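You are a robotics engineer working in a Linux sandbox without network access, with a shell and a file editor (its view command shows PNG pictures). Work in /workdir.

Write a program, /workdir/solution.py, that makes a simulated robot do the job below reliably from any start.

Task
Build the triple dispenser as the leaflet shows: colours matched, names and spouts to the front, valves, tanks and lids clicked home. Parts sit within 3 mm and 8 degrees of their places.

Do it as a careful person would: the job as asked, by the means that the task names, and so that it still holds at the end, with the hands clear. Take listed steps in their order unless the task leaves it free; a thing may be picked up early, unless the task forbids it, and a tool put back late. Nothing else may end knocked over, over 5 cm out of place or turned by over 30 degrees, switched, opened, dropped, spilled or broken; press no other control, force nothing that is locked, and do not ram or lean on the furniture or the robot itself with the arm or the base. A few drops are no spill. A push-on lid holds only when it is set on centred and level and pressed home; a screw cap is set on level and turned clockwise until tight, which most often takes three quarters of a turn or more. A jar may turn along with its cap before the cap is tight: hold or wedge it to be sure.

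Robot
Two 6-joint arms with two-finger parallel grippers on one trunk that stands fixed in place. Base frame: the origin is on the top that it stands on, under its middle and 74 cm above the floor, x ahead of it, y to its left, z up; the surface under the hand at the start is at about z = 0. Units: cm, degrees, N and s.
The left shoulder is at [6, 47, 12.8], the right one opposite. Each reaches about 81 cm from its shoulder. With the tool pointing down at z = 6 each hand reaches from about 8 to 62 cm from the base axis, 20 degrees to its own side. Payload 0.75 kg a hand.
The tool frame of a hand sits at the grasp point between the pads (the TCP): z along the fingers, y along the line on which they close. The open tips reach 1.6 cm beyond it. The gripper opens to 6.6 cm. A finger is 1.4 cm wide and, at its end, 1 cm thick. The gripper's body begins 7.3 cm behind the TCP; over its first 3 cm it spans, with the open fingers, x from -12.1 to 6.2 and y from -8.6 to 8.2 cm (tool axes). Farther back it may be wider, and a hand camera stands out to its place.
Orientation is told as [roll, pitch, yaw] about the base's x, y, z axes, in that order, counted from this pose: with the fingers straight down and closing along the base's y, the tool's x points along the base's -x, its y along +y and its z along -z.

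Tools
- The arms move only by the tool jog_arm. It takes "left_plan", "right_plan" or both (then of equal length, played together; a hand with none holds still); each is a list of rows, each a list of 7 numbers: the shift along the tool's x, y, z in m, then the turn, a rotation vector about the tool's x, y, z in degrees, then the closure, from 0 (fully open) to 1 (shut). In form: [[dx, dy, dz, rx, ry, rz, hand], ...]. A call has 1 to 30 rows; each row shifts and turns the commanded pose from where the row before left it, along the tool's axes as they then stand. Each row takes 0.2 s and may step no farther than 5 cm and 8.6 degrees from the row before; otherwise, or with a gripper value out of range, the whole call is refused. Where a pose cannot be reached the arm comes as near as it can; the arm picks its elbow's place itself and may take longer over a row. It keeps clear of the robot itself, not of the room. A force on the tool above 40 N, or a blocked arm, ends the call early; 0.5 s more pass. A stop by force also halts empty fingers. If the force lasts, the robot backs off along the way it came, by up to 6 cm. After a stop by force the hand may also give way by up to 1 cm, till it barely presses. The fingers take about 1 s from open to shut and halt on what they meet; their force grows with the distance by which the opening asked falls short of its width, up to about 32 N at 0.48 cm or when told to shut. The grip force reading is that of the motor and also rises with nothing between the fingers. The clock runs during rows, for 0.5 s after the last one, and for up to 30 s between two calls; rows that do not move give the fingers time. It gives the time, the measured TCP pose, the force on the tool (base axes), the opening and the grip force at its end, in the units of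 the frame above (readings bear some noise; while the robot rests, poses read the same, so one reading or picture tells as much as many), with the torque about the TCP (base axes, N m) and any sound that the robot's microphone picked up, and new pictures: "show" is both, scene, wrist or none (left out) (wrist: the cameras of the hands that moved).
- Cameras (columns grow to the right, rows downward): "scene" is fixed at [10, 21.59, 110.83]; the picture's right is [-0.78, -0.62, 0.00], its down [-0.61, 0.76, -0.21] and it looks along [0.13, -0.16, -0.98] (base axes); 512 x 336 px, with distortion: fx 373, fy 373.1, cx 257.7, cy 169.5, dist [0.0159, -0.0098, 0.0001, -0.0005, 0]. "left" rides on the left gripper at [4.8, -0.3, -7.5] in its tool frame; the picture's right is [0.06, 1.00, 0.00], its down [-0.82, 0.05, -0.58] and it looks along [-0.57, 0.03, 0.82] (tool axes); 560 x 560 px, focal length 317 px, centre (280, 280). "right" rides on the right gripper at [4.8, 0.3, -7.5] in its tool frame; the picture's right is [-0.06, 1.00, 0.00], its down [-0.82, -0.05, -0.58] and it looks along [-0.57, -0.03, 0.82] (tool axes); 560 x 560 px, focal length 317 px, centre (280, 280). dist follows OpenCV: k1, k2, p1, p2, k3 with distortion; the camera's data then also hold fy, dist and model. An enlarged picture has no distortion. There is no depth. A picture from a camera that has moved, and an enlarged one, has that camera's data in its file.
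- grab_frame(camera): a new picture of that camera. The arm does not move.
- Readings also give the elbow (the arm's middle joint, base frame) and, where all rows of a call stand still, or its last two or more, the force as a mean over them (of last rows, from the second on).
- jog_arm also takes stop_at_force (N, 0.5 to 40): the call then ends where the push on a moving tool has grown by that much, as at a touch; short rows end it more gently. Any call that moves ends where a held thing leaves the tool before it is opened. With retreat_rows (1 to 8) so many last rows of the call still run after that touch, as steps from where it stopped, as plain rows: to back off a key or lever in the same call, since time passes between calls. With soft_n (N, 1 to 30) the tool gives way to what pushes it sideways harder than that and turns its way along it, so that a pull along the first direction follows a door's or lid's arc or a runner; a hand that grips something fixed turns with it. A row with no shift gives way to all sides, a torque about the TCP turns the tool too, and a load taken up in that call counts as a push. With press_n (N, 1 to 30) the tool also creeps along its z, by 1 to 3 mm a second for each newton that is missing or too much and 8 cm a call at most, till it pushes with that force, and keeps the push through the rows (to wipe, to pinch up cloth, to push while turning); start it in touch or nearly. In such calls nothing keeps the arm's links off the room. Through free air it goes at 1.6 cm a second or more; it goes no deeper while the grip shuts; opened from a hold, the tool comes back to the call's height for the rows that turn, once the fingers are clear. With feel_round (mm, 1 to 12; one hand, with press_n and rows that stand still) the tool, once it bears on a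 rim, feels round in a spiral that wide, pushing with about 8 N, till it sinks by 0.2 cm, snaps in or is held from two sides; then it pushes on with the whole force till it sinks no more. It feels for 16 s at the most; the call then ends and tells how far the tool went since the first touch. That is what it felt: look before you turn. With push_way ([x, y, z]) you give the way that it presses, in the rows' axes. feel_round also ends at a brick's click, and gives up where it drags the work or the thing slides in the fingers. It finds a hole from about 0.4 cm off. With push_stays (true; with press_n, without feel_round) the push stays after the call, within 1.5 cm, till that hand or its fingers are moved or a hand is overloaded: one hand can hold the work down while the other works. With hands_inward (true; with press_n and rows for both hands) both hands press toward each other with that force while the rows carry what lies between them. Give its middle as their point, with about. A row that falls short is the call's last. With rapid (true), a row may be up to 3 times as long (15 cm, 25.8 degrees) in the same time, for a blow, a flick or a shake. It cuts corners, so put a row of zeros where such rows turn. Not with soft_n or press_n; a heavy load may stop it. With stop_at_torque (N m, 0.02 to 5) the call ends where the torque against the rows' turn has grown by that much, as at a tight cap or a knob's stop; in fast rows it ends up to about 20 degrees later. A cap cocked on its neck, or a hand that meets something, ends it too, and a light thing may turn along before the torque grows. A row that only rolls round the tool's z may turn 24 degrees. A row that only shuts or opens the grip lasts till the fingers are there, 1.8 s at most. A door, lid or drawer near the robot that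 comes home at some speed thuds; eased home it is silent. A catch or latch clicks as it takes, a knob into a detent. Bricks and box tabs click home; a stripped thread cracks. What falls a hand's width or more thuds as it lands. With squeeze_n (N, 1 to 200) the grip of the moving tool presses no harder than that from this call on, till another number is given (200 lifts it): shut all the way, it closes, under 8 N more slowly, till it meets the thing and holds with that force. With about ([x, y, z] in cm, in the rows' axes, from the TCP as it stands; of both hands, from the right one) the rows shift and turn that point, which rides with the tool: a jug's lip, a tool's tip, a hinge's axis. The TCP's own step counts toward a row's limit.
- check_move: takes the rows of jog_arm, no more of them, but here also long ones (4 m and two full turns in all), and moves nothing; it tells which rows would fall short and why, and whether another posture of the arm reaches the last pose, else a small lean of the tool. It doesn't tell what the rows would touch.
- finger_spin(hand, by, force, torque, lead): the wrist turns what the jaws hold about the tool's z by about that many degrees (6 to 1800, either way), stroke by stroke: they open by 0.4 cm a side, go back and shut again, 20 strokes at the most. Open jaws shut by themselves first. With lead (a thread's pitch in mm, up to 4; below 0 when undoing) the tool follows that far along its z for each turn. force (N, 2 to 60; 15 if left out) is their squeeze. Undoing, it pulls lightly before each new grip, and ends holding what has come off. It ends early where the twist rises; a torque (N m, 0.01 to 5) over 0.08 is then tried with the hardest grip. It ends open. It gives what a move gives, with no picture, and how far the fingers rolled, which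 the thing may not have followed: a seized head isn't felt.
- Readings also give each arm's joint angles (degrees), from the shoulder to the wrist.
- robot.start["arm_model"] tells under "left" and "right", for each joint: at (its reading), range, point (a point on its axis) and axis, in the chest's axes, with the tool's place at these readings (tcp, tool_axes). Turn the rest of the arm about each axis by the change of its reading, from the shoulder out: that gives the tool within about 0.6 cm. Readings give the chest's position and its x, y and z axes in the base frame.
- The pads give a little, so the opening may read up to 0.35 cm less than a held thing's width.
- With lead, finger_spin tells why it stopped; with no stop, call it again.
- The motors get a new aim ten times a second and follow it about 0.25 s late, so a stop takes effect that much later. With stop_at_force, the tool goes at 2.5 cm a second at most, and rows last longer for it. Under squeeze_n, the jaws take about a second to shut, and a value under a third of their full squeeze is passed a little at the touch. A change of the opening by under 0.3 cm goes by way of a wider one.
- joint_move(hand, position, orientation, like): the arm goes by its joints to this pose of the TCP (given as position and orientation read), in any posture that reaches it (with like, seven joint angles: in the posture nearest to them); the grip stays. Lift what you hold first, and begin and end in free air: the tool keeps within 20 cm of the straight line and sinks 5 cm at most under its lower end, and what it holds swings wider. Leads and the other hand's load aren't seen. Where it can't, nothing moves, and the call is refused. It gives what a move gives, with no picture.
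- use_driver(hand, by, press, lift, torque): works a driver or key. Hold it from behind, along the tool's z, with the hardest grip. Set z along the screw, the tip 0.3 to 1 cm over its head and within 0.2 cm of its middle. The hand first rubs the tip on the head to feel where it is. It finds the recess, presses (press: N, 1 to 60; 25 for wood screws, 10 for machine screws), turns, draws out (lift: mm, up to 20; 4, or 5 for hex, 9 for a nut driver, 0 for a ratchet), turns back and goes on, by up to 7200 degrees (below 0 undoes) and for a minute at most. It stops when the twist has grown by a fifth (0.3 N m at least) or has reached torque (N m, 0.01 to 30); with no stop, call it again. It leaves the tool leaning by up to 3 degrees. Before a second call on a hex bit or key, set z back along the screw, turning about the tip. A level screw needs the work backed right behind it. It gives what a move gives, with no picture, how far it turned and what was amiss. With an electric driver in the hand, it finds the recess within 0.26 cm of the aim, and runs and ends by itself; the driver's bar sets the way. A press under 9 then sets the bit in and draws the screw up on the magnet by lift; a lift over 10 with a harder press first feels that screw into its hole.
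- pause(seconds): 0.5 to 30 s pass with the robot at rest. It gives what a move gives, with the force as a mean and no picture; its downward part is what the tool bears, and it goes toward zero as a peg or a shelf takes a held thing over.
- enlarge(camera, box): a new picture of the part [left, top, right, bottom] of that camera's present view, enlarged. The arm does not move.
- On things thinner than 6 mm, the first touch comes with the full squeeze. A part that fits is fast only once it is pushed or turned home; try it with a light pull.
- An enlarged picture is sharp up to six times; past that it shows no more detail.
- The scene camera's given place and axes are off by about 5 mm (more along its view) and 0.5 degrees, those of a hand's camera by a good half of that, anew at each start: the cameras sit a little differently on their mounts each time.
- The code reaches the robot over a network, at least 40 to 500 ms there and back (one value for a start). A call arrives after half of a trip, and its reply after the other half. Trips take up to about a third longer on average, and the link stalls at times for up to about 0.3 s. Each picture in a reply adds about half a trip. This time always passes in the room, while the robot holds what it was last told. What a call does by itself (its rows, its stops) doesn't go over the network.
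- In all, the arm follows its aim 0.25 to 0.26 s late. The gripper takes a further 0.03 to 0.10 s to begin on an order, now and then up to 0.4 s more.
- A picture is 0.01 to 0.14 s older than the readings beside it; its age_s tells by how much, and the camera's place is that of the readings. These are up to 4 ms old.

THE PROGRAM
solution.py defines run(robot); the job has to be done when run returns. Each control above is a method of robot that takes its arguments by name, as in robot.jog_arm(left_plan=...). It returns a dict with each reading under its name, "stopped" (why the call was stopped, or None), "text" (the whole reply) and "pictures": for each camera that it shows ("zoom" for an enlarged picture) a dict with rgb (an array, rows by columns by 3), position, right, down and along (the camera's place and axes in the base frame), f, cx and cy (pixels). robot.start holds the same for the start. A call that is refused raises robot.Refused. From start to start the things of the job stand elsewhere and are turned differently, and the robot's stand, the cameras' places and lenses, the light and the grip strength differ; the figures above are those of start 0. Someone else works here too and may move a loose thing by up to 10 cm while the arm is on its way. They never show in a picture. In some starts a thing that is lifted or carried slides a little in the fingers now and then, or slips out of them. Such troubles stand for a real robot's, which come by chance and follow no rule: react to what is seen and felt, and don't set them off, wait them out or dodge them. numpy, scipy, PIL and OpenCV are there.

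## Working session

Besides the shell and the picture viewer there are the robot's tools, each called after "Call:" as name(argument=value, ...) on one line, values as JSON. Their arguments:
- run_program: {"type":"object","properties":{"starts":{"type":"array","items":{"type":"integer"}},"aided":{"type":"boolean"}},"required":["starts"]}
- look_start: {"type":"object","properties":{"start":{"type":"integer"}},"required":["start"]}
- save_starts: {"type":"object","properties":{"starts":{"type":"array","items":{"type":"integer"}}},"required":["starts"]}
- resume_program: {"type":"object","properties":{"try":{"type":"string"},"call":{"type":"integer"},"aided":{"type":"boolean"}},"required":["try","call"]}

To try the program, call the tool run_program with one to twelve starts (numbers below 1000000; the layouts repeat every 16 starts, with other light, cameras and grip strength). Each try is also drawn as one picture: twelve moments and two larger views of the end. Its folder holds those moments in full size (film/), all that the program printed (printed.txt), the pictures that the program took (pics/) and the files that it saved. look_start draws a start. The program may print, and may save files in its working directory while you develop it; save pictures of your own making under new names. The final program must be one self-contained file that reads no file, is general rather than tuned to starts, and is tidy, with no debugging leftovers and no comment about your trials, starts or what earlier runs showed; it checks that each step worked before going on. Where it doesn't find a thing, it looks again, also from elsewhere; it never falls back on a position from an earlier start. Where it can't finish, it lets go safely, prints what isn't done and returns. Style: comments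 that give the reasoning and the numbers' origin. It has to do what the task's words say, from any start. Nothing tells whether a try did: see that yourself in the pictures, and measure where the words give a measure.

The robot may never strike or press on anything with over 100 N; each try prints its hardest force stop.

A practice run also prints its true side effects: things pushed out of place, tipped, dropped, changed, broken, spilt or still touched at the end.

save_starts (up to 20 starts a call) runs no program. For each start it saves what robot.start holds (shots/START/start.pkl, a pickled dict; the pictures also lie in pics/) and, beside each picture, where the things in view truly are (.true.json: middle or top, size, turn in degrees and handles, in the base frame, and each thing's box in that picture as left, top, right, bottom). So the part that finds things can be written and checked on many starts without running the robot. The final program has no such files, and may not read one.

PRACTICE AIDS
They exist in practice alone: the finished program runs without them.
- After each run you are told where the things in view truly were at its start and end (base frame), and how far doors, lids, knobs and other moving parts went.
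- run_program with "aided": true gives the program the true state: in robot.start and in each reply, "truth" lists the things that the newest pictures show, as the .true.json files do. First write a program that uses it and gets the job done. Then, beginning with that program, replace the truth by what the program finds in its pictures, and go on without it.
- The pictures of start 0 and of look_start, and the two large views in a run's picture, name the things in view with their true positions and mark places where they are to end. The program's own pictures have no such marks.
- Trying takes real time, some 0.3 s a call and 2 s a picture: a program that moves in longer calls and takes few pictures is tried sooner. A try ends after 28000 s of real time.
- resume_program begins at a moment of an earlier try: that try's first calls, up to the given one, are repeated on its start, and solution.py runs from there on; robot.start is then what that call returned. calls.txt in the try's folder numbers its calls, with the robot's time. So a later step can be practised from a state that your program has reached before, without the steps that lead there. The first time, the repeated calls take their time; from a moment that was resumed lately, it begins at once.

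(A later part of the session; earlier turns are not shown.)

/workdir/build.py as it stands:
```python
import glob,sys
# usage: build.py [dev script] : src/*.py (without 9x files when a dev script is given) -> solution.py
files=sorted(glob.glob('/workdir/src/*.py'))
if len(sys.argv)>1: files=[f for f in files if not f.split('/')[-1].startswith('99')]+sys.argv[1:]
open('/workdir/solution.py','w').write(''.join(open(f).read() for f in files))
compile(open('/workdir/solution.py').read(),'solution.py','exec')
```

```bash
cd /workdir && ls && wc -l src/*.py && cat mk.sh
```

```text
an1.pkl
an1.py
an1.txt
an2.py
an3.py
an4.py
an5.py
an6.py
ba.pkl
ba.py
ba2.pkl
ba2.py
base0.pkl
bases.pkl
build.py
cal.pkl
cal_base.py
cal_fing.py
cal_fing2.py
capv.py
chk.py
dbg.py
detail.txt
dev
e.py
ed.py
fv.py
hv.py
hv2.py
mk.sh
montage.py
pics
plan_test.py
rect.py
resume.txt
runs
shots
sim.py
solution.py
src
src_v1
src_v2
src_v3
src_v4
st1.py
st2.py
start0
t.py
t1.py
t2.py
t3.py
t4.py
ts.py
tt.py
tv.py
tv2.py
v
    81 src/10_geom.py
   148 src/20_models.py
   248 src/30_vision.py
   379 src/40_arm.py
   289 src/50_eye.py
   192 src/55_fallen.py
   347 src/60_plan.py
   227 src/70_scene.py
   303 src/80_job.py
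   333 src/90_build.py
     9 src/99_run.py
  2556 total
#!/bin/bash
# mk.sh [dev files]: dev build + offline smoke check
cd /workdir; cat dev/full.py "$@" > dev/x.py; python3 build.py dev/x.py || exit 1
mkdir -p /tmp/mock; cd /tmp/mock; python3 - <<'P'
import pickle,runpy,glob
st=pickle.load(open(sorted(glob.glob('/workdir/shots/*/start.pkl'))[0],'rb'))
class R:
    start=st
    class Refused(Exception): pass
    def __getattr__(s,n): return lambda **k: dict(st,stopped=None,text='')
runpy.run_path('/workdir/solution.py')['run'](R())
P
```

```bash
cd /workdir && cat src/90_build.py src/99_run.py
```

```text
# ---------------------------------------------------------------------------
# The job.
# ---------------------------------------------------------------------------

class Job(Hands):
    def __init__(self, robot):
        super().__init__(robot)
        self.last_kind = STEPS[0]   # of the part last handled
        self.last_place = None      # where it came from, or fell
        self.examined = []          # the (colour, place) of each patch examined in vain since then
        self.doubts = {}            # parts whose catches may not hold, ranked from the likeliest
        self.unheard = 0            # catches that proved fast without a sound
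        self.refits = collections.Counter()     # of each (kind, column)
        self.askew = []             # fitted parts that still do not look right after that

    def look_round(self):
        self.find_leaflet(self.find_dispenser())
        for side in SHOULDERS:
            self.calibrate_arm(side)
            for eye in self.survey(side):
                self.notice(eye)

    def open_columns(self, kind):
        return [column for column in self.columns
                if not any(part.kind == kind and part.column == column for part in self.fitted)]

    def candidates(self, kind, column):
        """The loose parts that may go to this place."""
        parts = [part for part in self.loose if part.kind == kind and part.colour == PLAIN.get(kind, column) and not part.suspect]
        return parts[:len(self.open_columns(kind)) if kind in PLAIN else 1]

    def search(self, kind):
        """Looks for missing parts: at faint sightings, round where one was last, and then over the whole
        table. Once something has fallen, or all that is in vain, stray patches of their colour are examined too."""
        def missing(least):
            columns = self.open_columns(kind)
            sure = {part for column in columns for part in self.candidates(kind, column) if part.evidence > least}
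            colours = [PLAIN.get(kind, column) for column in columns]
            return {colour for colour in colours if colours.count(colour) > sum(part.colour == colour for part in sure)}

        def views():
            for part in [part for part in self.loose if part.kind == kind and part.evidence <= FAINT]:
                yield self.look_at(part.middle(), 21, SHOULDERS)
            for yaws in ((-30, 0, 30), (150, 180, 210), (60, 90, 120), (240, 270, 300)) * (self.last_place is not None):
                yield self.look_at(self.last_place, 30, SHOULDERS, yaws)
            for side in sorted(SHOULDERS, key=lambda side: side in self.parked):
                yield from self.survey(side)

        def follow_up(strays):
            for part in [part for part in self.loose if part.suspect and part.kind == kind]:
                if part in self.loose:
                    self.examine(part, part.middle())
            for colour, point in strays:
                if colour in missing(0) and not any(other == colour and norm(point - place) < 3 for other, place in self.examined):
                    self.examined += [] if self.examine(Thing(kind, colour, np.eye(4)), point) else [(colour, point)]

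        eyes = filter(None, views())
        follow_up([])
        while missing(FAINT) and (eye := next(eyes, None)):
            self.notice(eye)
            known = self.fixed() + [part for part in self.loose if not part.suspect]
            follow_up([(colour, point) for colour in missing(0) if self.upset
                       for point in eye.strays(Thing(kind, colour, np.eye(4)), known)[:2]])
        self.upset |= bool(missing(0))

    def find_front(self, part):
        """A plate's name shows only from the side, a valve's spout also from above."""
        tried = []

        def dislike(camera):
            way = camera[:3, 3] - part.middle()
            way /= norm(way)
            shallow = 20 * max(0, 0.55 - abs(way @ part.pose[:3, 0])) if part.kind == "plate" else 0
            return shallow + 5 * any(angle_between(way, other) < 20 for other in tried)

        while not part.front_known:
            eye = len(tried) < 4 and self.look_at(part.middle(), 21, SHOULDERS, tilts=LEANS, dislike=dislike)
            if not eye:
                raise Trouble(f"the front of the {part} is not to be seen")
            tried.append(eye.arm.camera()[:3, 3] - part.middle())
            self.notice(eye)
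            if not part.front_known:
                self.measure(eye, part, 0.7)
                eye.read_front(part, self.things(but=part))

    def choose(self, kind):
        """The part and column to do next, with the direct move and a rough cost of going by the table instead."""
        columns, options = self.open_columns(kind), {}
        for column in columns:
            goal = self.calibration.base() @ self.seat(kind, column)
            for part in self.candidates(kind, column):
                self.find_front(part)
                room = self.room(but=part)
                move = best_move(room, part, part.pose, goal)
                relay = np.inf
                if move.cost > RELAY and (part.relays < 2 or not move.side):
                    relay = RELAY + sum(best_move(room, part, pose, pose).cost for pose in (part.pose, goal)) / 2
                options[part, column] = min(move.cost, relay + 1, 99), move, relay
        if not options:
            raise Trouble(f"no {kind} is to be seen")
        parts = list(dict.fromkeys(part for part, _ in options))
        pairs = min(([pair for pair in zip(parts, order) if pair in options] for order in itertools.permutations(columns)),
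                    key=lambda pairs: sum(options[pair][0] - 1000 for pair in pairs))
        # Keeping to one hand saves parking it.
        pair = min(pairs, key=lambda pair: options[pair][0] + 3 * (options[pair][1].side in self.parked))
        return *pair, *options[pair][1:]

    def carry(self, part, move, column=None):
        """Makes a move: into a column, or else to a place on the table."""
        self.last_kind, self.last_place = part.kind, part.middle()
        place = inv(self.calibration.base()) @ move.goal
        try:
            self.pick(part, move)
            if column:
                self.insert(move.side, column, self.seat(part.kind, column) @ turn(z=heading(place)))
            else:
                part.relays += 1
                self.set_down(move.side, move.goal)
        except Trouble:
            part.failures[move.side, move.tilt] += part in self.loose or part is self.held
            dropped = self.recover(move.side)
            if not (dropped and column and norm((self.last_place - move.goal[:3, 3])[:2]) < 1.5):
                raise
            # It fell right over its place, and may well have dropped in; that is looked at next.
            part.pose, part.column = self.seat(part.kind, column), column
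            self.fitted.append(part)

    def recover(self, side):
        """Frees a hand after a trouble: a part that it still holds is stood on the table. Gives whether one was dropped."""
        arm, part = self.arms[side], self.held
        if part:
            arm.rest()
            if arm.opening > 0.3:
                self.put_aside(side)
                return False
            self.last_place, self.held = apply(arm.pose(), part.middle()) * (1, 1, 0), None
            self.upset, self.examined = True, []
        arm.grip(6.6 if not part else gape(part, inv(part.pose)))
        if arm.pose()[2, 3] < CRUISE:
            arm.rise(HOVER + 2)
        return bool(part)

    def put_aside(self, side):
        """Stands the held part on a free spot near where it came from. If that
        fails three times, it is lowered until it bears on whatever is below."""
        arm, part, room = self.arms[side], self.held, self.room()
        attitude = frame(rotation=(arm.pose() @ part.pose)[:3, :3]) if part.fallen else np.eye(4)
        spots = (shift(*self.last_place[:2], -part.lowest(attitude)) @ turn(z=bearing) @ shift(x=distance) @ turn(z=yaw) @ attitude
                 for distance in range(0, 25, 4) for bearing in range(0, 360, 45 if distance else 360) for yaw in range(0, 360, 45))
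        tried = []
        for spot in spots:
            tool = spot @ inv(part.pose)
            if (len(tried) < 3 and all(norm(spot[:2, 3] - other) > 3 for other in tried)
                    and room.distance(apply(spot, part.corners)) > 0.8
                    and station_cost(room, side, tool, gape(part, inv(part.pose)), 4) + self.guard(side, tool) < 4):
                tried.append(spot[:2, 3])
                try:
                    return self.set_down(side, spot)
                except Trouble as trouble:
                    print(f"Trying another spot: {trouble}.")
        foot = part.pose[:3, 3]
        arm.lower(shift(z=-apply(arm.pose(), foot)[2]) @ arm.pose(), foot, -0.5, 1.2)
        part.suspect = True
        self.let_go(side, arm.pose() @ part.pose, self.sightings)

    def advance(self, kind):
        """Makes one move towards having all three parts of a kind in place."""
        for wanted in dict.fromkeys((self.last_kind, kind)):
            self.search(wanted)
        for part in self.loose:
            if part.fallen and not part.suspect:
                return self.stand_up(part)
        part, column, move, relay_cost = self.choose(kind)
        if relay_cost < move.cost:
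            room = self.room(but=part)
            relay = best_relay(room, room, part, self.calibration.base() @ self.seat(kind, column))
            if relay.cost < move.cost:
                return self.carry(part, relay)
        if not move.side:
            return self.make_room(part)
        snapped = self.ear.listen()
        self.carry(part, move, column)
        if not (SEATS[kind].clicks and snapped()):
            self.settle(part)
        self.secure()

    def stand_up(self, part):
        """Makes one move towards having a fallen part stand on the table again."""
        if part.relays > 9:
            raise Trouble(f"the {part} does not stay upright")
        room, self.last_kind, self.last_place = self.room(but=part), part.kind, part.middle()
        if (move := best_tumble(room, part)).side:
            self.carry(part, move)
        elif (move := best_shove(room, part)).side:
            try:
                self.shove(part, move)
            finally:
                self.recover(move.side)
        else:
            self.make_room(part)

    def goal_for(self, part):
        """Roughly where a part is to go; one that fits any column stands for the middle one."""
        column = min(self.columns, key=lambda column: abs(self.columns[column])) if part.kind in PLAIN else part.colour
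        return self.calibration.base() @ self.seat(part.kind, column)

    def make_room(self, part):
        """Stands a neighbour elsewhere that keeps the hand from a part."""
        def distance(other):
            return norm((other.middle() - part.middle())[:2]) - other.corners[:, 2].max() / 2

        keep_free = Thing("space", None, shift(*part.middle()[:2]), [Solid(lathe((6, 0), (6, 0.6), n=12))])
        for other in sorted((other for other in self.loose if other is not part and other.relays < 3 and other.standing()), key=distance):
            if distance(other) < 10:
                move = best_relay(self.room(but=other), self.room(but=other, more=[keep_free]), other, self.goal_for(other))
                if move.side:
                    return self.carry(other, move)
        # Perhaps it was seen amiss; it will be looked for afresh.
        self.last_place = part.middle()
        self.forget(part)
        raise Trouble(f"no hand can bring the {part} to its place")

    def inspect(self, part):
        """How far a fitted part is off its place. A picture tells little along its own rays: a plate on an end of its rim
        looks right from above. So for a plate, after a fall, and to find fault, two views from different sides must agree."""
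        eye = self.eyes[min(SHOULDERS, key=lambda side: side in self.parked)]
        place, offs = apply(self.calibration.base(), part.middle()), [self.seated(eye, part)]
        for aside in (0.35, -0.35) if offs[0] > 1 or part.kind == "plate" or self.upset else ():
            if len(offs) < 2 or min(offs) <= 1 < max(offs):
                way = -0.55, aside * MIRROR[eye.arm.side], 0.75
                eye = self.look_at(place, 20, [eye.arm.side], tilts=LEANS, dislike=lambda camera: angle_between(camera[:3, 3] - place, way) / 8) or eye
                offs.append(self.seated(eye, part))
        return sorted(offs)[:2][-1]

    def settle(self, part):
        """Sees to a part that has not clicked. If it has not quite dropped home, it gets
        a tap. If it is gone or stays askew, it is to be sought and fitted anew."""
        snapped, off = self.ear.listen(), self.inspect(part)
        if 1 < off < 3 and part.kind in TIPS_APART:
            self.press_top(part, (4,))
            off = self.inspect(part)
        if off <= 1:
            if SEATS[part.kind].clicks and not snapped():
                self.doubts[part] = 0
            return
        self.refits[part.kind, part.column] += 1
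        if off < np.inf and self.refits[part.kind, part.column] > 2:
            return self.askew.append(part)
        self.fitted.remove(part)
        part.pose, part.column, part.suspect = self.calibration.base() @ part.pose, None, True
        self.upset, self.last_place, self.examined = True, part.middle(), []
        self.sightings.append(part)
        self.believe()
        raise Trouble(f"the {part} does not sit in its place")

    def clicks_owed(self):
        """How many of the catches that ought to hold by now are not known to."""
        sounds = self.ear.sounds
        return sum(SEATS[part.kind].clicks for part in self.fitted) + sounds.count("pop") - sounds.count("snap") - self.unheard

    def secure(self):
        """Presses parts home until no click is owed. A pop does not tell which catch let go. A valve's does so
        most easily, as it has the whole column for a lever; a second pop is most likely the tank's above it."""
        for _ in range(12):
            popped, self.ear.popped = self.ear.popped, []
            for part in self.fitted if popped else ():
                ranks = {"valve": 1, "tank": 3, "lid": 4} if part.column in popped else {"valve": 2 if len(popped) == 1 else 5}
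                if part.kind in ranks:
                    self.doubts[part] = min(ranks[part.kind], self.doubts.get(part, np.inf))
            if self.clicks_owed() <= 0 or not self.doubts:
                # What stays silent under a full push was fast already; the microphone may miss a click.
                self.doubts, self.unheard = {}, self.unheard + self.clicks_owed()
                return
            part = min(self.doubts, key=self.doubts.get)
            try:
                self.press_home(part)
                part.failures.clear()
                del self.doubts[part]
            except Trouble as trouble:
                print(f"Going on: {trouble}.")
                self.doubts[part] += 1.5
                for side in set(SHOULDERS) - self.parked:
                    self.recover(side)

    def clear_the_way(self):
        """Strainers and lids close to the base are harder to reach once the tanks stand; those are moved first."""
        towers = self.dispenser([Thing(kind, column, self.seat(kind, column))
                                 for kind in ("tank", "lid") for column in self.columns], base=False)
        for part in [part for part in self.loose if part.kind in ("strainer", "lid") and part.standing()]:
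            room, later = self.room(but=part), self.room(but=part, more=towers)
            if best_move(later, part, part.pose, part.pose).cost > best_move(room, part, part.pose, part.pose).cost + RELAY:
                # The goal is taken high, clear of the towers, which only stand for what is to come.
                move = best_relay(room, later, part, shift(z=4) @ self.goal_for(part))
                if move.side:
                    self.carry(part, move)

    def persist(self, action, done, tries):
        """Repeats an action until it is done, or has met with so many troubles."""
        while not done():
            try:
                action()
            except Trouble as trouble:
                tries -= 1
                if not tries or self.held:
                    raise
                print(f"Trying again: {trouble}.")

    def build(self):
        self.look_round()
        for kind in STEPS:
            if kind == "tank":
                try:
                    self.clear_the_way()
                except Trouble as trouble:
                    print(f"Going on: {trouble}.")
            self.persist(lambda: self.advance(kind), lambda: not self.open_columns(kind), 8)
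        self.secure()

    def finish(self):
        """Lets go, takes both hands away and tells what is not done."""
        for side in set(SHOULDERS) - self.parked:
            try:
                self.recover(side)
                self.park(side)
            except Trouble as trouble:
                print(f"The {side} hand stays where it is: {trouble}.")
        undone = [f"{column} {kind}" for kind in STEPS for column in self.open_columns(kind)]
        undone += [f"{part.column} {part.kind} (askew)" for part in self.askew]
        if self.clicks_owed() > 0:
            undone.append(f"{self.clicks_owed()} of the catches")
        print("Not done: " + ", ".join(undone) + "." if undone or not self.columns else "The dispenser is built.")


def run(robot):
    job = Job(robot)
    try:
        job.build()
    except (Trouble, robot.Refused) as trouble:
        print(f"Giving up: {trouble}.")
    job.finish()
```

```bash
cd /workdir && cat src/80_job.py src/70_scene.py
```

```text
# ---------------------------------------------------------------------------
# The hands' work: taking a part, setting it down, and fitting it.
# ---------------------------------------------------------------------------

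# Where each kind of part ends: its x and z in the dispenser's axes; the heights over
# that at which it meets the rim or the stub that guides it, below which it counts
# as in (heights read up to 0.4 too high) and at which it is let go; whether it
# clicks home, and whether it needs an enlarged picture. The parts high on a column
# are let go early: 2 N sideways up there would lever the valve out of its catch.
Seat = collections.namedtuple("Seat", "x z entry inside release clicks fine")
SEATS = {"plate": Seat(SLOT_X, FLOOR, SLOT_RIM, 0.5, 0.08, False, True),
         "valve": Seat(0, DECK, SOCKET_RIM, 0.35, 0.15, True, True),
         "seal": Seat(0, DECK + 3.6, 1.6, 0.8, 0.12, False, True),
         "tank": Seat(0, DECK + 3.6, 0.75, 0.5, 0.25, True, False),
         "strainer": Seat(0, DECK + 9.8, 1.8, 1.65, 1.4, False, False),
         "lid": Seat(0, DECK + 10.8, 2.0, 1.6, 1.2, True, False)}
# How far apart the finger tips are to press on a part: on its rim, or shut on its middle.
TIPS_APART = {"seal": 1.7, "tank": 3.8, "strainer": 3.8, "lid": 0.0}
SOFT_GRIP = 6      # N; with that, fingers that close off the middle cannot lever a column far
APPROACH = 3.3     # the careful descent begins this far above the entry
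# Play and chamfer catch a part that is up to 0.17 cm off. After two misses, the aim goes round the place by this much.
DETOURS = ((0, 0), (0, 0), (0.14, 0), (-0.14, 0), (0, 0.14), (0, -0.14))


class Hands(Bench):
    def seat(self, kind, column):
        return shift(SEATS[kind].x, self.columns[column], SEATS[kind].z)

    def measure(self, eye, part, doubt):
        """Fits a loose part again in the eye's picture. If it rests on the table, this also tells the hand's height."""
        if part.resting:
            part.pose[2, 3] -= part.lowest(part.pose)
        carry = adjoint(inv(part.pose) @ shift(*part.middle()))
        height, lean = (0.05, 0.3 + part.fallen) if part.resting else (0.3, 8 * doubt)
        expect, own = eye.expectation(part.pose, False), carry @ spread(doubt, doubt, height, lean, lean, 8 * doubt) @ carry.T
        solids = whole_solids(part.kind, part.colour) if part.fallen else part.solids
        fit = eye.fit(solids, expect, own, eye.scene(self.things(but=part)) + eye.fingers())
        if fit.support < (0.45 if part.fallen else 0.55) or fit.hits < 15:
            self.forget(part)
            raise Trouble(f"the {part} is not where it was")
        self.calibration.update(expect, fit, own + MODEL_ERROR * 4)
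        part.shift_to(eye.arm.camera() @ fit.pose)

    def pick(self, part, move):
        side, hold, opening = move.side, HOLDS[part.kind], gape(part, move.grasp)
        arm, eye = self.arms[side], self.eyes[side]
        arm.closure = 1 - opening / 6.6
        high = lifted(part.pose @ move.grasp, max(CRUISE + 0.5 - hold.height, HOVER + 2), side)
        self.travel(side, shift(z=HOVER) @ part.pose @ move.grasp if high is None else forward(high, side))
        # Someone may have moved the part, or put another beside it.
        eye.look()
        self.notice(eye)
        self.measure(eye, part, 0.7)
        goal = part.pose @ move.grasp
        if station_cost(self.room(but=part), side, goal, opening) + self.guard(side, goal) == np.inf:
            raise Trouble(f"there is no room for the hand at the {part}")
        arm.line(shift(z=HOVER) @ part.pose @ move.grasp)
        eye.look()
        self.measure(eye, part, 0.25)
        goal, point = part.pose @ move.grasp, pinch(part.kind)[:3, 3]
        arm.approach(goal, point, 0.6)
        arm.lower(goal, point, 0.05, 0.6, 0.6)
        if arm.height(goal, point) > 0.45:
            raise Trouble(f"the fingers met something over the {part}")
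        arm.grip(0)
        if abs(arm.opening - width(part, move.grasp)) > 0.5 + 0.3 * part.fallen:
            part.suspect = part.fallen
            raise Trouble(f"the fingers did not close on the {part}")
        self.forget(part)
        # The pads centre and align the part; along them it stays as it stood.
        miss = untwist(inv(arm.pose() @ pinch(part.kind)) @ goal @ pinch(part.kind)) * (1, 0, 1, 0, 1, 0)
        part.pose = pinch(part.kind) @ twist(miss) @ inv(move.grasp @ pinch(part.kind))
        self.held, part.cov = part, np.zeros((6, 6))
        arm.rise(HOVER)
        eye.look()
        if not self.measure_held(eye, doubt=4):
            raise Trouble(f"the {part} has slipped")

    def shove(self, part, move):
        """Pushes a fallen part clear with the shut fingers, slowly, as it may roll."""
        arm, eye, tip = self.arms[move.side], self.eyes[move.side], np.array([0, 0, TIP])
        way = (move.goal - part.pose)[:3, 3]
        part.relays += 1
        part.failures[move.side, move.tilt] += 1
        arm.closure = 1.0
        self.travel(move.side, shift(z=HOVER) @ part.pose @ move.grasp)
        eye.look()
        self.measure(eye, part, 0.5)
        start, part.suspect = part.pose @ move.grasp, True
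        arm.approach(start, tip, 0.9)
        arm.lower(start, tip, 0.05, 0.45, 0.6)
        start = arm.pose()
        arm.follow([arm.joints_for(shift(*share * way) @ start) for share in np.linspace(0.05, 1.1, 20)])
        part.pose = shift(*way) @ part.pose
        arm.rise(HOVER)

    def measure_held(self, eye, view=None, doubt=1):
        """Fits the part in the hand, starting from where it last was. If it is not there, it has
        slid along the pads or pivoted on them, and is sought. Gives whether it is still held well."""
        part, view, mount = self.held, view or eye.view, eye.arm.mount()
        if part.fallen:
            # It is only set down again, by touch.
            return eye.arm.opening > 0.3
        others = eye.scene(self.things()) + eye.fingers()
        carry = adjoint(inv(part.pose) @ pinch(part.kind))

        def attempt(slip, doubt):
            cov = part.cov + carry @ spread(*np.multiply((0.04, 0.012, 0.035, 0.13, 0.4, 0.17), doubt)) @ carry.T
            pose = pinch(part.kind) @ twist(slip) @ inv(pinch(part.kind)) @ part.pose
            return Fit(view, part.solids, inv(mount) @ pose, cov, others, reaches=(12, 8, 5, 3, 3))

        fit = attempt(np.zeros(6), doubt)
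        if fit.support < 0.6:
            slips = itertools.product((-0.6, 0, 0.6), (0,), (0, 0.6), (0,), (-14, -7, 0, 7, 14), (0,))
            sought = max((attempt(np.array(slip), 6) for slip in slips), key=lambda fit: fit.hits * fit.support)
            fit = sought if sought.support > 0.7 and sought.hits > fit.hits else fit
        if abs(eye.arm.opening - width(part, inv(part.pose))) > 0.5 or (fit.support < 0.22 and fit.seen > 25):
            # It may hang by its very top, and is reckoned to until it has been set down.
            tool = eye.arm.pose()
            hang = apply(tool, (0, 0, TIP))[2] + 0.3 - apply(tool @ part.pose, part.corners)[:, 2].max()
            part.pose, part.suspect = inv(tool) @ shift(z=min(hang, 0)) @ tool @ part.pose, True
            return False
        part.pose, part.cov = mount @ fit.pose, fit.cov
        return True

    def sight(self, eye, enlarged=False):
        """Measures the dispenser and the held part in one picture, so that the camera's own errors cancel."""
        view = eye.zoom(apply(eye.arm.pose(), self.held.pose[:3, 3]), 4.2) if enlarged else eye.look()
        self.calibrate(eye, 40, view)
        if not self.measure_held(eye, view):
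            raise Trouble(f"the {self.held} has slipped")

    def let_go(self, side, pose, among):
        """Opens the hand and lifts it. The part is then at this pose, and one of that list."""
        arm, part = self.arms[side], self.held
        opening = gape(part, inv(part.pose))
        self.held, part.pose = None, pose
        among.append(part)
        self.believe()
        arm.grip(opening)
        arm.rise(HOVER)

    def set_down(self, side, place):
        """Stands the held part on the table. It goes on down till the part bears, however that may have slid."""
        arm, part = self.arms[side], self.held
        self.travel(side, shift(z=APPROACH) @ place @ inv(part.pose))
        self.eyes[side].look()
        self.measure_held(self.eyes[side])
        goal, foot = place @ inv(part.pose), part.middle() if part.fallen else part.pose[:3, 3]
        if arm.height(goal, foot) < APPROACH - 1.2:
            arm.line(shift(z=APPROACH) @ goal)
        arm.approach(goal, foot, 0.9)
        arm.lower(goal, foot, -0.5 - apply(goal, (0, 0, TIP))[2], 0.35, 0.3)
        if arm.height(goal, foot) > 0.7:
            raise Trouble(f"something stands where the {part} was to be set down")
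        pose, part.suspect = arm.pose() @ part.pose, part.suspect or part.fallen
        self.let_go(side, pose if part.fallen else shift(*pose[:2, 3]) @ turn(z=heading(pose)), self.sightings)

    def insert(self, side, column, place):
        """Brings the held part to its place, given in the dispenser's axes."""
        arm, eye, part = self.arms[side], self.eyes[side], self.held
        seat, snapped = SEATS[part.kind], self.ear.listen()

        def aim(detour=(0, 0)):
            """The tool's pose that seats the part, and the part's foot on the tool."""
            tool = self.calibration.base() @ place @ inv(part.pose)
            return shift(*apply(turn(z=heading(tool)), (*detour, 0))) @ tool, part.pose[:3, 3]

        def height():
            return arm.height(*aim())

        def start_over():
            arm.line(shift(z=seat.entry + APPROACH + 1.3 - height()) @ arm.pose())
            arm.line(shift(z=seat.entry + APPROACH) @ aim()[0])

        def descend(detour):
            """Gives whether the part has gone in. One that misses stands at its entry."""
            arm.approach(*aim(detour), seat.entry + 1)
            self.sight(eye, seat.fine)
            error = arm.error(*aim(detour))
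            if norm(error[:2]) > 0.4 or norm(error[3:]) > 3 or height() < seat.entry + 0.3:
                return False
            # Once the part is guided, steering would only lean on the column.
            free = arm.lower(*aim(detour), seat.entry - 0.1, 0.37, 0.6) and arm.lower(*aim(), seat.release, 0.4)
            stuck = height()
            # On a chamfer it takes about 10 N to slide the part, and the wrist with it, into line.
            if not free and stuck > seat.release + 0.2 and arm.press(aim()[1], lambda: height() < stuck - 0.15, 12):
                arm.lower(*aim(), seat.release, 0.4)
            return height() < seat.inside or snapped()

        self.travel(side, shift(z=seat.entry + APPROACH) @ aim()[0])
        self.ear.column = column
        for detour in DETOURS:
            self.sight(eye)
            if posture_cost(inverse(aim()[0], side)) == np.inf:
                raise Trouble(f"the {part} has turned too far in the fingers")
            error = arm.error(*aim())
            if norm(error[:2]) > 0.45 or norm(error[3:]) > 2:
                start_over()
                self.sight(eye)
            if descend(detour):
                if part.kind == "valve":
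                    arm.press(aim()[1], snapped, 14)
                part.column = column
                return self.let_go(side, self.seat(part.kind, column), self.fitted)
            start_over()
        raise Trouble(f"the {part} does not go in")

    def reach_over(self, part, options, opening, height):
        """Brings a hand this high over a fitted part and looks. `options` lists, for each
        tilt, poses of the tool in the part's axes; gives the arm, the tilt and the pose chosen."""
        pose, room, best = self.calibration.base() @ part.pose, self.room(), (np.inf, None, None, None)
        for tilt, side in itertools.product(options, SHOULDERS):
            extra = abs(tilt) / 12 + 3 * (side in self.parked) + 1.5 * part.failures[side, tilt]
            cost, option = best_station(room, side, shift(z=0.6) @ pose, options[tilt], opening, best[0] - extra)
            if cost + extra < best[0]:
                best = cost + extra, side, tilt, option
        _, side, tilt, option = best
        if not side:
            raise Trouble(f"no hand reaches the {part}")
        part.failures[side, tilt] += 1      # until it has been pressed
        self.arms[side].closure = 1 - opening / 6.6
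        self.travel(side, shift(z=height) @ pose @ option)
        self.ear.column = part.column
        self.eyes[side].look()
        self.calibrate(self.eyes[side], 40)
        return self.arms[side], tilt, option

    def press_top(self, part, forces):
        """Presses on a part with the finger tips. Unlike a grip, they do
        not hold it off the middle as its catch draws it home."""
        top, snapped = part.corners[:, 2].max(), self.ear.listen()

        def edge(tilt):
            return np.array([-0.7 * np.sign(tilt), 0, TIP])

        options = {tilt: [shift(z=top) @ turn(z=yaw) @ turn(y=tilt) @ DOWN @ shift(*-edge(tilt)) for yaw in range(0, 360, 20)]
                   for tilt in TILTS}
        arm, tilt, option = self.reach_over(part, options, TIPS_APART[part.kind], APPROACH + 0.3)
        goal = self.calibration.base() @ part.pose @ option
        arm.approach(goal, edge(tilt), 1.6)
        arm.tap(goal, edge(tilt), snapped, forces)
        arm.rise(HOVER - 1)

    def seated(self, eye, part):
        """Looks whether a part that does not click lies in its place. Gives how far it is
        off, in shares of 3 mm and 5 degrees, or infinity if it is not there at all."""
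        eye.look()
        self.calibrate(eye, 40)
        others = eye.scene(self.loose + self.dispenser([other for other in self.fitted if other is not part])) + eye.fingers()
        pose = inv(eye.arm.camera()) @ self.calibration.base() @ part.pose
        fit = Fit(eye.view, part.solids, pose, spread(0.1, 0.1, 0.4, 4, 4, 2), others, reaches=(14, 8, 5, 3, 3))
        if fit.seen > 15 and fit.support < 0.55:
            return np.inf
        if part.kind == "plate" and eye.view.coverage(part.solids[0], pose, others) < 0.6:
            # The rim alone has much the same outline, but an empty slot is dark.
            return np.inf
        # What the picture leaves in doubt is not held against the part.
        off = np.abs(fit.change)
        return ((off - np.sqrt(np.diag(fit.cov))) / (0.3, 0.3, 0.3, 5, 5, 5)).max()

    def press_below(self, part):
        """Takes hold of a valve or a tank in the column and pushes it down. The hand leans in from
        the front, clear of the lid. It holds a valve 1.3 cm before its middle, clear of the tank,
        and a tank at its very foot, where it has the least leverage on the valve."""
        point, place = pinch(part.kind)[:3, 3], (-1.3, 0, 2.2) if part.kind == "valve" else (0, 0, 1.0)
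        options = {tilt: [shift(*place) @ turn(y=tilt) @ DOWN @ shift(*-point)] for tilt in range(-32, -72, -8)}
        top = self.topmost(part.column)
        clear = max(apply(top.pose, top.corners)[:, 2].max() - part.pose[2, 3] + 2.7 - place[2], APPROACH)
        arm, _, option = self.reach_over(part, options, 6.6, clear)
        snapped = self.ear.listen()

        def goal():
            return self.calibration.base() @ part.pose @ option

        arm.line(shift(z=APPROACH) @ goal())
        self.eyes[arm.side].look()
        self.calibrate(self.eyes[arm.side], 40)
        arm.approach(goal(), point, 0.9)
        arm.lower(goal(), point, 0.1, 0.4, 0.6)
        arm.grip(0, SOFT_GRIP)
        held = abs(arm.opening - width(part, option)) < 0.5
        if held:
            arm.press(point, snapped, 6)
        arm.grip(6.6)
        arm.rise(clear)
        if not held:
            raise Trouble(f"the fingers did not close on the {part}")

    def topmost(self, column):
        """The part last put on a column."""
        return [part for part in self.fitted if part.column == column][-1]

    def press_home(self, part):
        """A catch takes when its part is pushed directly or through one that lies loose on it, but not
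        through one that is fast. It needs 3 to 4 N, and the less it gets, the less the column is levered."""
        top = self.topmost(part.column)
        if part.kind == "valve" or (top is not part and SEATS[top.kind].clicks):
            self.press_below(part)
        else:
            self.press_top(top, (2.5, 4, 5.5, 7.5, 10, 13))


# ---------------------------------------------------------------------------
# The workbench: what is where, and moving and looking among it.
# ---------------------------------------------------------------------------

STEPS = ("plate", "valve", "seal", "tank", "strainer", "lid")    # the leaflet's steps 2 to 7
PLAIN = {"seal": "black", "strainer": "white"}                   # these fit any column
MIRROR = {"left": 1, "right": -1}
FAINT = 15                                                       # a chance patch of colour can have this much evidence
LEANS = (0, -20, 20, -35, 35)                                    # a hand's tilts for looking at things from the side


class Bench:
    def __init__(self, robot):
        self.calibration, self.ear = Calibration(), Ear()
        self.arms = {side: Arm(robot, side, self.calibration, self.ear) for side in SHOULDERS}
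        self.eyes = {side: Eye(arm) for side, arm in self.arms.items()}
        self.surroundings = [Thing("robot", None, np.eye(4), robot_solids())]
        self.columns = {}       # colour -> y in the dispenser's axes
        self.fitted = []        # parts on the dispenser, in its axes
        self.sightings = []     # all that ever looked like a part on the table
        self.loose = []         # those of them that are believed, the surest first
        self.held = None        # the part in a hand, in the tool's axes
        self.upset = False      # whether anything has fallen; from then on, a new sighting is suspect
        self.parked = set()
        self.guarded = {}

    def dispenser(self, parts, base=True):
        """The base with these fitted parts, as a list of one thing or none."""
        solids = base_solids(self.columns) if base and self.columns else []
        solids += [Solid(apply(part.pose, s.corners), s.colour, s.hole) for part in parts for s in part.solids]
        return [Thing("dispenser", None, self.calibration.base(), solids)] if solids else []

    def fixed(self):
        return self.surroundings + self.dispenser(self.fitted)

    def things(self, but=None):
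        return self.fixed() + [part for part in self.loose if part is not but]

    def room(self, but=None, more=()):
        return Room(self.things(but) + list(more), self.guard)

    def guard(self, side, pose):
        """Close to an arm's foot the robot is asked whether the hand may go there,
        and best with 0.7 cm to spare, since the aim runs ahead of the hand."""
        towards = (SHOULDERS[side] - pose[:3, 3]) * (1, 1, 0)
        points = apply(pose, hand_points(6.6))
        if norm(points[points[:, 2] < 12, :2] - SHOULDERS[side][:2], axis=1).min(initial=np.inf) > 14:
            return 0.0
        key = side, np.round(pose, 1).tobytes()
        if key not in self.guarded:
            self.guarded[key] = next((cost for spare, cost in ((0.7, 0.0), (0, 3.0))
                                      if self.arms[side].may_go(shift(*spare * towards / norm(towards)) @ pose)), np.inf)
        return self.guarded[key]

    def travel(self, side, goal):
        """Brings a hand to a pose by a clear way, with the other hand out of it."""
        for other in set(SHOULDERS) - {side} - self.parked:
            self.park(other)
        self.parked.discard(side)
        self.cross(side, goal)

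    def park(self, side):
        self.cross(side, tool_at(27, 47 * MIRROR[side], 23))
        self.parked.add(side)

    def cross(self, side, goal):
        arm = self.arms[side]
        points = hand_points(round(arm.opening, 1))
        if self.held:
            points = np.r_[points, apply(self.held.pose, self.held.corners[::3])]
        path = find_path(self.room(), side, arm.pose(), goal, points)
        if path is None:
            raise Trouble("there is no clear way")
        arm.follow([q - self.calibration.offsets(side) for q in path])

    def look_at(self, point, distance, sides, yaws=range(0, 360, 30), tilts=(0, -15, -30), dislike=lambda camera: 0.0):
        """Takes a picture with a point in the part of it that the fingers leave
        free, from the nearest vantage that suits. Gives the eye, or None."""
        room, best = self.room(), (np.inf, None, None)
        for side, yaw, tilt in itertools.product(sides, yaws, tilts):
            arm = self.arms[side]
            ray = self.eyes[side].view.rays(np.array([280.0, 115.0]))
            pose = tool_at(0, 0, 0, yaw, tilt)
            pose[:3, 3] = point - apply(pose @ arm.mount(), ray / norm(ray) * distance)
            q = inverse(pose, side)
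            cost = posture_cost(q) + dislike(pose @ arm.mount())
            if cost < best[0]:
                cost += np.abs(q - arm.q).max() / 150 + (side in self.parked)
                gap, lowest = room.clearance(q, side, hand_points(6.6))
                if cost < best[0] and gap > 2 and lowest > 4:
                    best = cost, side, pose
        _, side, pose = best
        if side:
            self.travel(side, pose)
            self.eyes[side].look()
        return self.eyes.get(side)

    def calibrate(self, eye, least=80, view=None):
        """Fits the dispenser in the eye's picture, and so learns where the hand
        truly is. Parts that have play in their places only hide other things."""
        fast = [part for part in self.fitted if SEATS[part.kind].clicks]
        slack = self.dispenser([part for part in self.fitted if part not in fast], base=False)
        others = eye.scene(self.loose + slack) + eye.fingers() + eye.carried(self.held)
        expect = eye.expectation(np.eye(4), True)
        fit = eye.fit(self.dispenser(fast)[0].solids, expect, MODEL_ERROR, others, view)
        good = fit.support > 0.55 and fit.hits >= least
        if good:
            self.calibration.update(expect, fit, MODEL_ERROR)
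        return good

    def find_dispenser(self):
        for side, x, y in (("left", 26, 11), ("left", 32, 2), ("left", 32, 24), ("right", 28, -12), ("left", 20, 18)):
            self.travel(side, tool_at(x, y, 26))
            eye = self.eyes[side]
            eye.look()
            score, pose, order = eye.find_dispenser()
            if score > 1.7:
                self.calibration.state[Calibration.BASE] = *pose[:3, 3], heading(pose)
                self.columns = dict(zip(order, (PITCH, 0.0, -PITCH)))
                if self.calibrate(eye, 200):
                    return eye
                self.columns = {}
        raise Trouble("the dispenser's base is not to be seen")

    def find_leaflet(self, eye):
        """It stands behind the dispenser and is about as tall as the hands are high."""
        poses = self.calibration.base() @ np.array([
            shift(x, y) @ turn(z=yaw) for yaw in range(-12, 13, 2) for x in np.arange(8, 32, 0.5) for y in range(-16, 17)])
        scores = eye.leaflet_scores(poses)
        middle = apply(self.calibration.base(), (20, 0, 0))
        for distance in (40, 46):
            eye = self.look_at(middle, distance, [eye.arm.side], yaws=(-30, 0, 30), tilts=(-30, -40),
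                               dislike=lambda camera: abs(camera[1, 3] - middle[1]) / 5) or eye
            scores += eye.leaflet_scores(poses)
            if scores.max() > 12:
                self.surroundings.append(Thing("leaflet", None, poses[scores.argmax()], leaflet_solids()))
                return

    def calibrate_arm(self, side):
        """Three views with the wrist turned differently tell the joints' offsets apart."""
        middle, good = apply(self.calibration.base(), (-4, 0, 2)), 0
        for yaw, distance in ((20, 28), (80, 24), (-40, 23), (50, 30), (-10, 26), (110, 28)):
            yaws = [-MIRROR[side] * (yaw + change) for change in (0, 15, 30)]
            eye = good < 3 and self.look_at(middle, distance, [side], yaws)
            good += bool(eye and self.calibrate(eye))
        if not good:
            raise Trouble(f"the {side} camera does not make out the base")

    def survey(self, side):
        """Looks over one side of the table in overlapping strips, and yields the eye after each."""
        eye, middle = self.eyes[side], self.calibration.state[1] + 11 * MIRROR[side]
        outer = 40 * MIRROR[side]
        for x, y, z, tilt in ((18, middle, 28, 0), (29, middle, 28, 0), (36, middle, 25, -16),
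                              (42, outer, 27, -12), (32, outer, 30, 0), (20, outer * 0.85, 30, 0)):
            options = (tool_at(x, y + MIRROR[side] * more, z, 0, tilt) for more in range(0, 30, 3))
            pose = next((pose for pose in options if posture_cost(inverse(pose, side)) < 1.6), None)
            if pose is not None:
                self.travel(side, pose)
                eye.look()
                yield eye

    def notice(self, eye):
        """Adds the parts in the eye's picture to the sightings."""
        for seen in eye.spot(self.fixed() + [part for part in self.loose if part.fallen]):
            part = next((part for part in self.sightings
                         if str(part) == str(seen) and norm(part.middle() - seen.middle()) < 2 and not part.fallen), None)
            if part is None:
                self.sightings.append(seen)
                part, seen.suspect = seen, self.upset
            else:
                if seen.evidence > min(part.evidence, 25):
                    part.shift_to(seen.pose)
                part.evidence = max(part.evidence, seen.evidence + 0.3 * min(part.evidence, seen.evidence))
            if not (part.front_known or part.suspect) and seen.evidence > FAINT:
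                eye.read_front(part, self.things(but=part))
        self.believe()

    def examine(self, part, near):
        """Finds out from two to six sides whether a part is near a point, and how it lies."""
        def dislike(camera):
            way = camera[:3, 3] - near
            hidden = room.distance(near + np.outer(np.linspace(0.25, 1, 8), way)) < 1
            slant = angle_between(way, -part.pose[:3, 0]) / 10 if len(shots) > 3 else 0 if shots else angle_between(way, (0, 0, 1)) / 15
            return slant + 5 * hidden + sum(max(0, 55 - angle_between(way, shot.camera[:3, 3] - near)) / 10 for shot in shots)

        # Suspect sightings hereabouts are likely this very part, seen amiss.
        self.sightings = [other for other in self.sightings
                          if other is not part and not (other.suspect and norm((other.middle() - near)[:2]) < 4)]
        self.believe()
        room, shots = self.room(), []
        known = self.fixed() + [other for other in self.loose if not other.suspect]
        for count in range(1, 7):
            eye = self.look_at(near, 22, SHOULDERS, tilts=LEANS, dislike=dislike)
            if not eye:
                return False
            self.calibrate(eye, 150)
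            shots.append(Shot(eye.zoom(near, 7), eye.arm.camera(), eye.scene(known) + eye.fingers(0.3), part.colour))
            if count not in (1, 3):
                score, part.resting, part.pose, lead = find_pose(shots, part, near)
                if score < (0.45 if count < 4 else 0.57):
                    return False
                if count > 3 and (lead > 1 or part.kind == "seal"):
                    break
        part.suspect, part.fallen, part.evidence = False, not (part.resting and part.pose[2, 2] > 0.98), 500
        part.front_known = lead > 1 or part.kind not in GRASP_YAWS
        part.shift_to(part.pose)
        self.sightings.append(part)
        self.believe()
        return True

    def believe(self):
        """Keeps the surest sighting in each place. A faint one counts only for a part that is still missing."""
        self.loose = []
        for part in sorted(self.sightings, key=lambda part: -part.evidence):
            wanted = (3 if part.kind in PLAIN else 1) - sum(str(other) == str(part) for other in self.fitted)
            missing = wanted > sum(str(other) == str(part) for other in self.loose)
            apart = all(norm((part.middle() - other.middle())[:2]) > 2.5 for other in self.loose)
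            if apart and (missing or (wanted and part.evidence > FAINT + 5)):
                self.loose.append(part)

    def forget(self, part):
        """Drops a part from the table, with all else that was seen in its place."""
        self.sightings = [other for other in self.sightings
                          if other is not part and (other in self.loose or norm((other.middle() - part.middle())[:2]) > 2.5)]
        self.believe()
```

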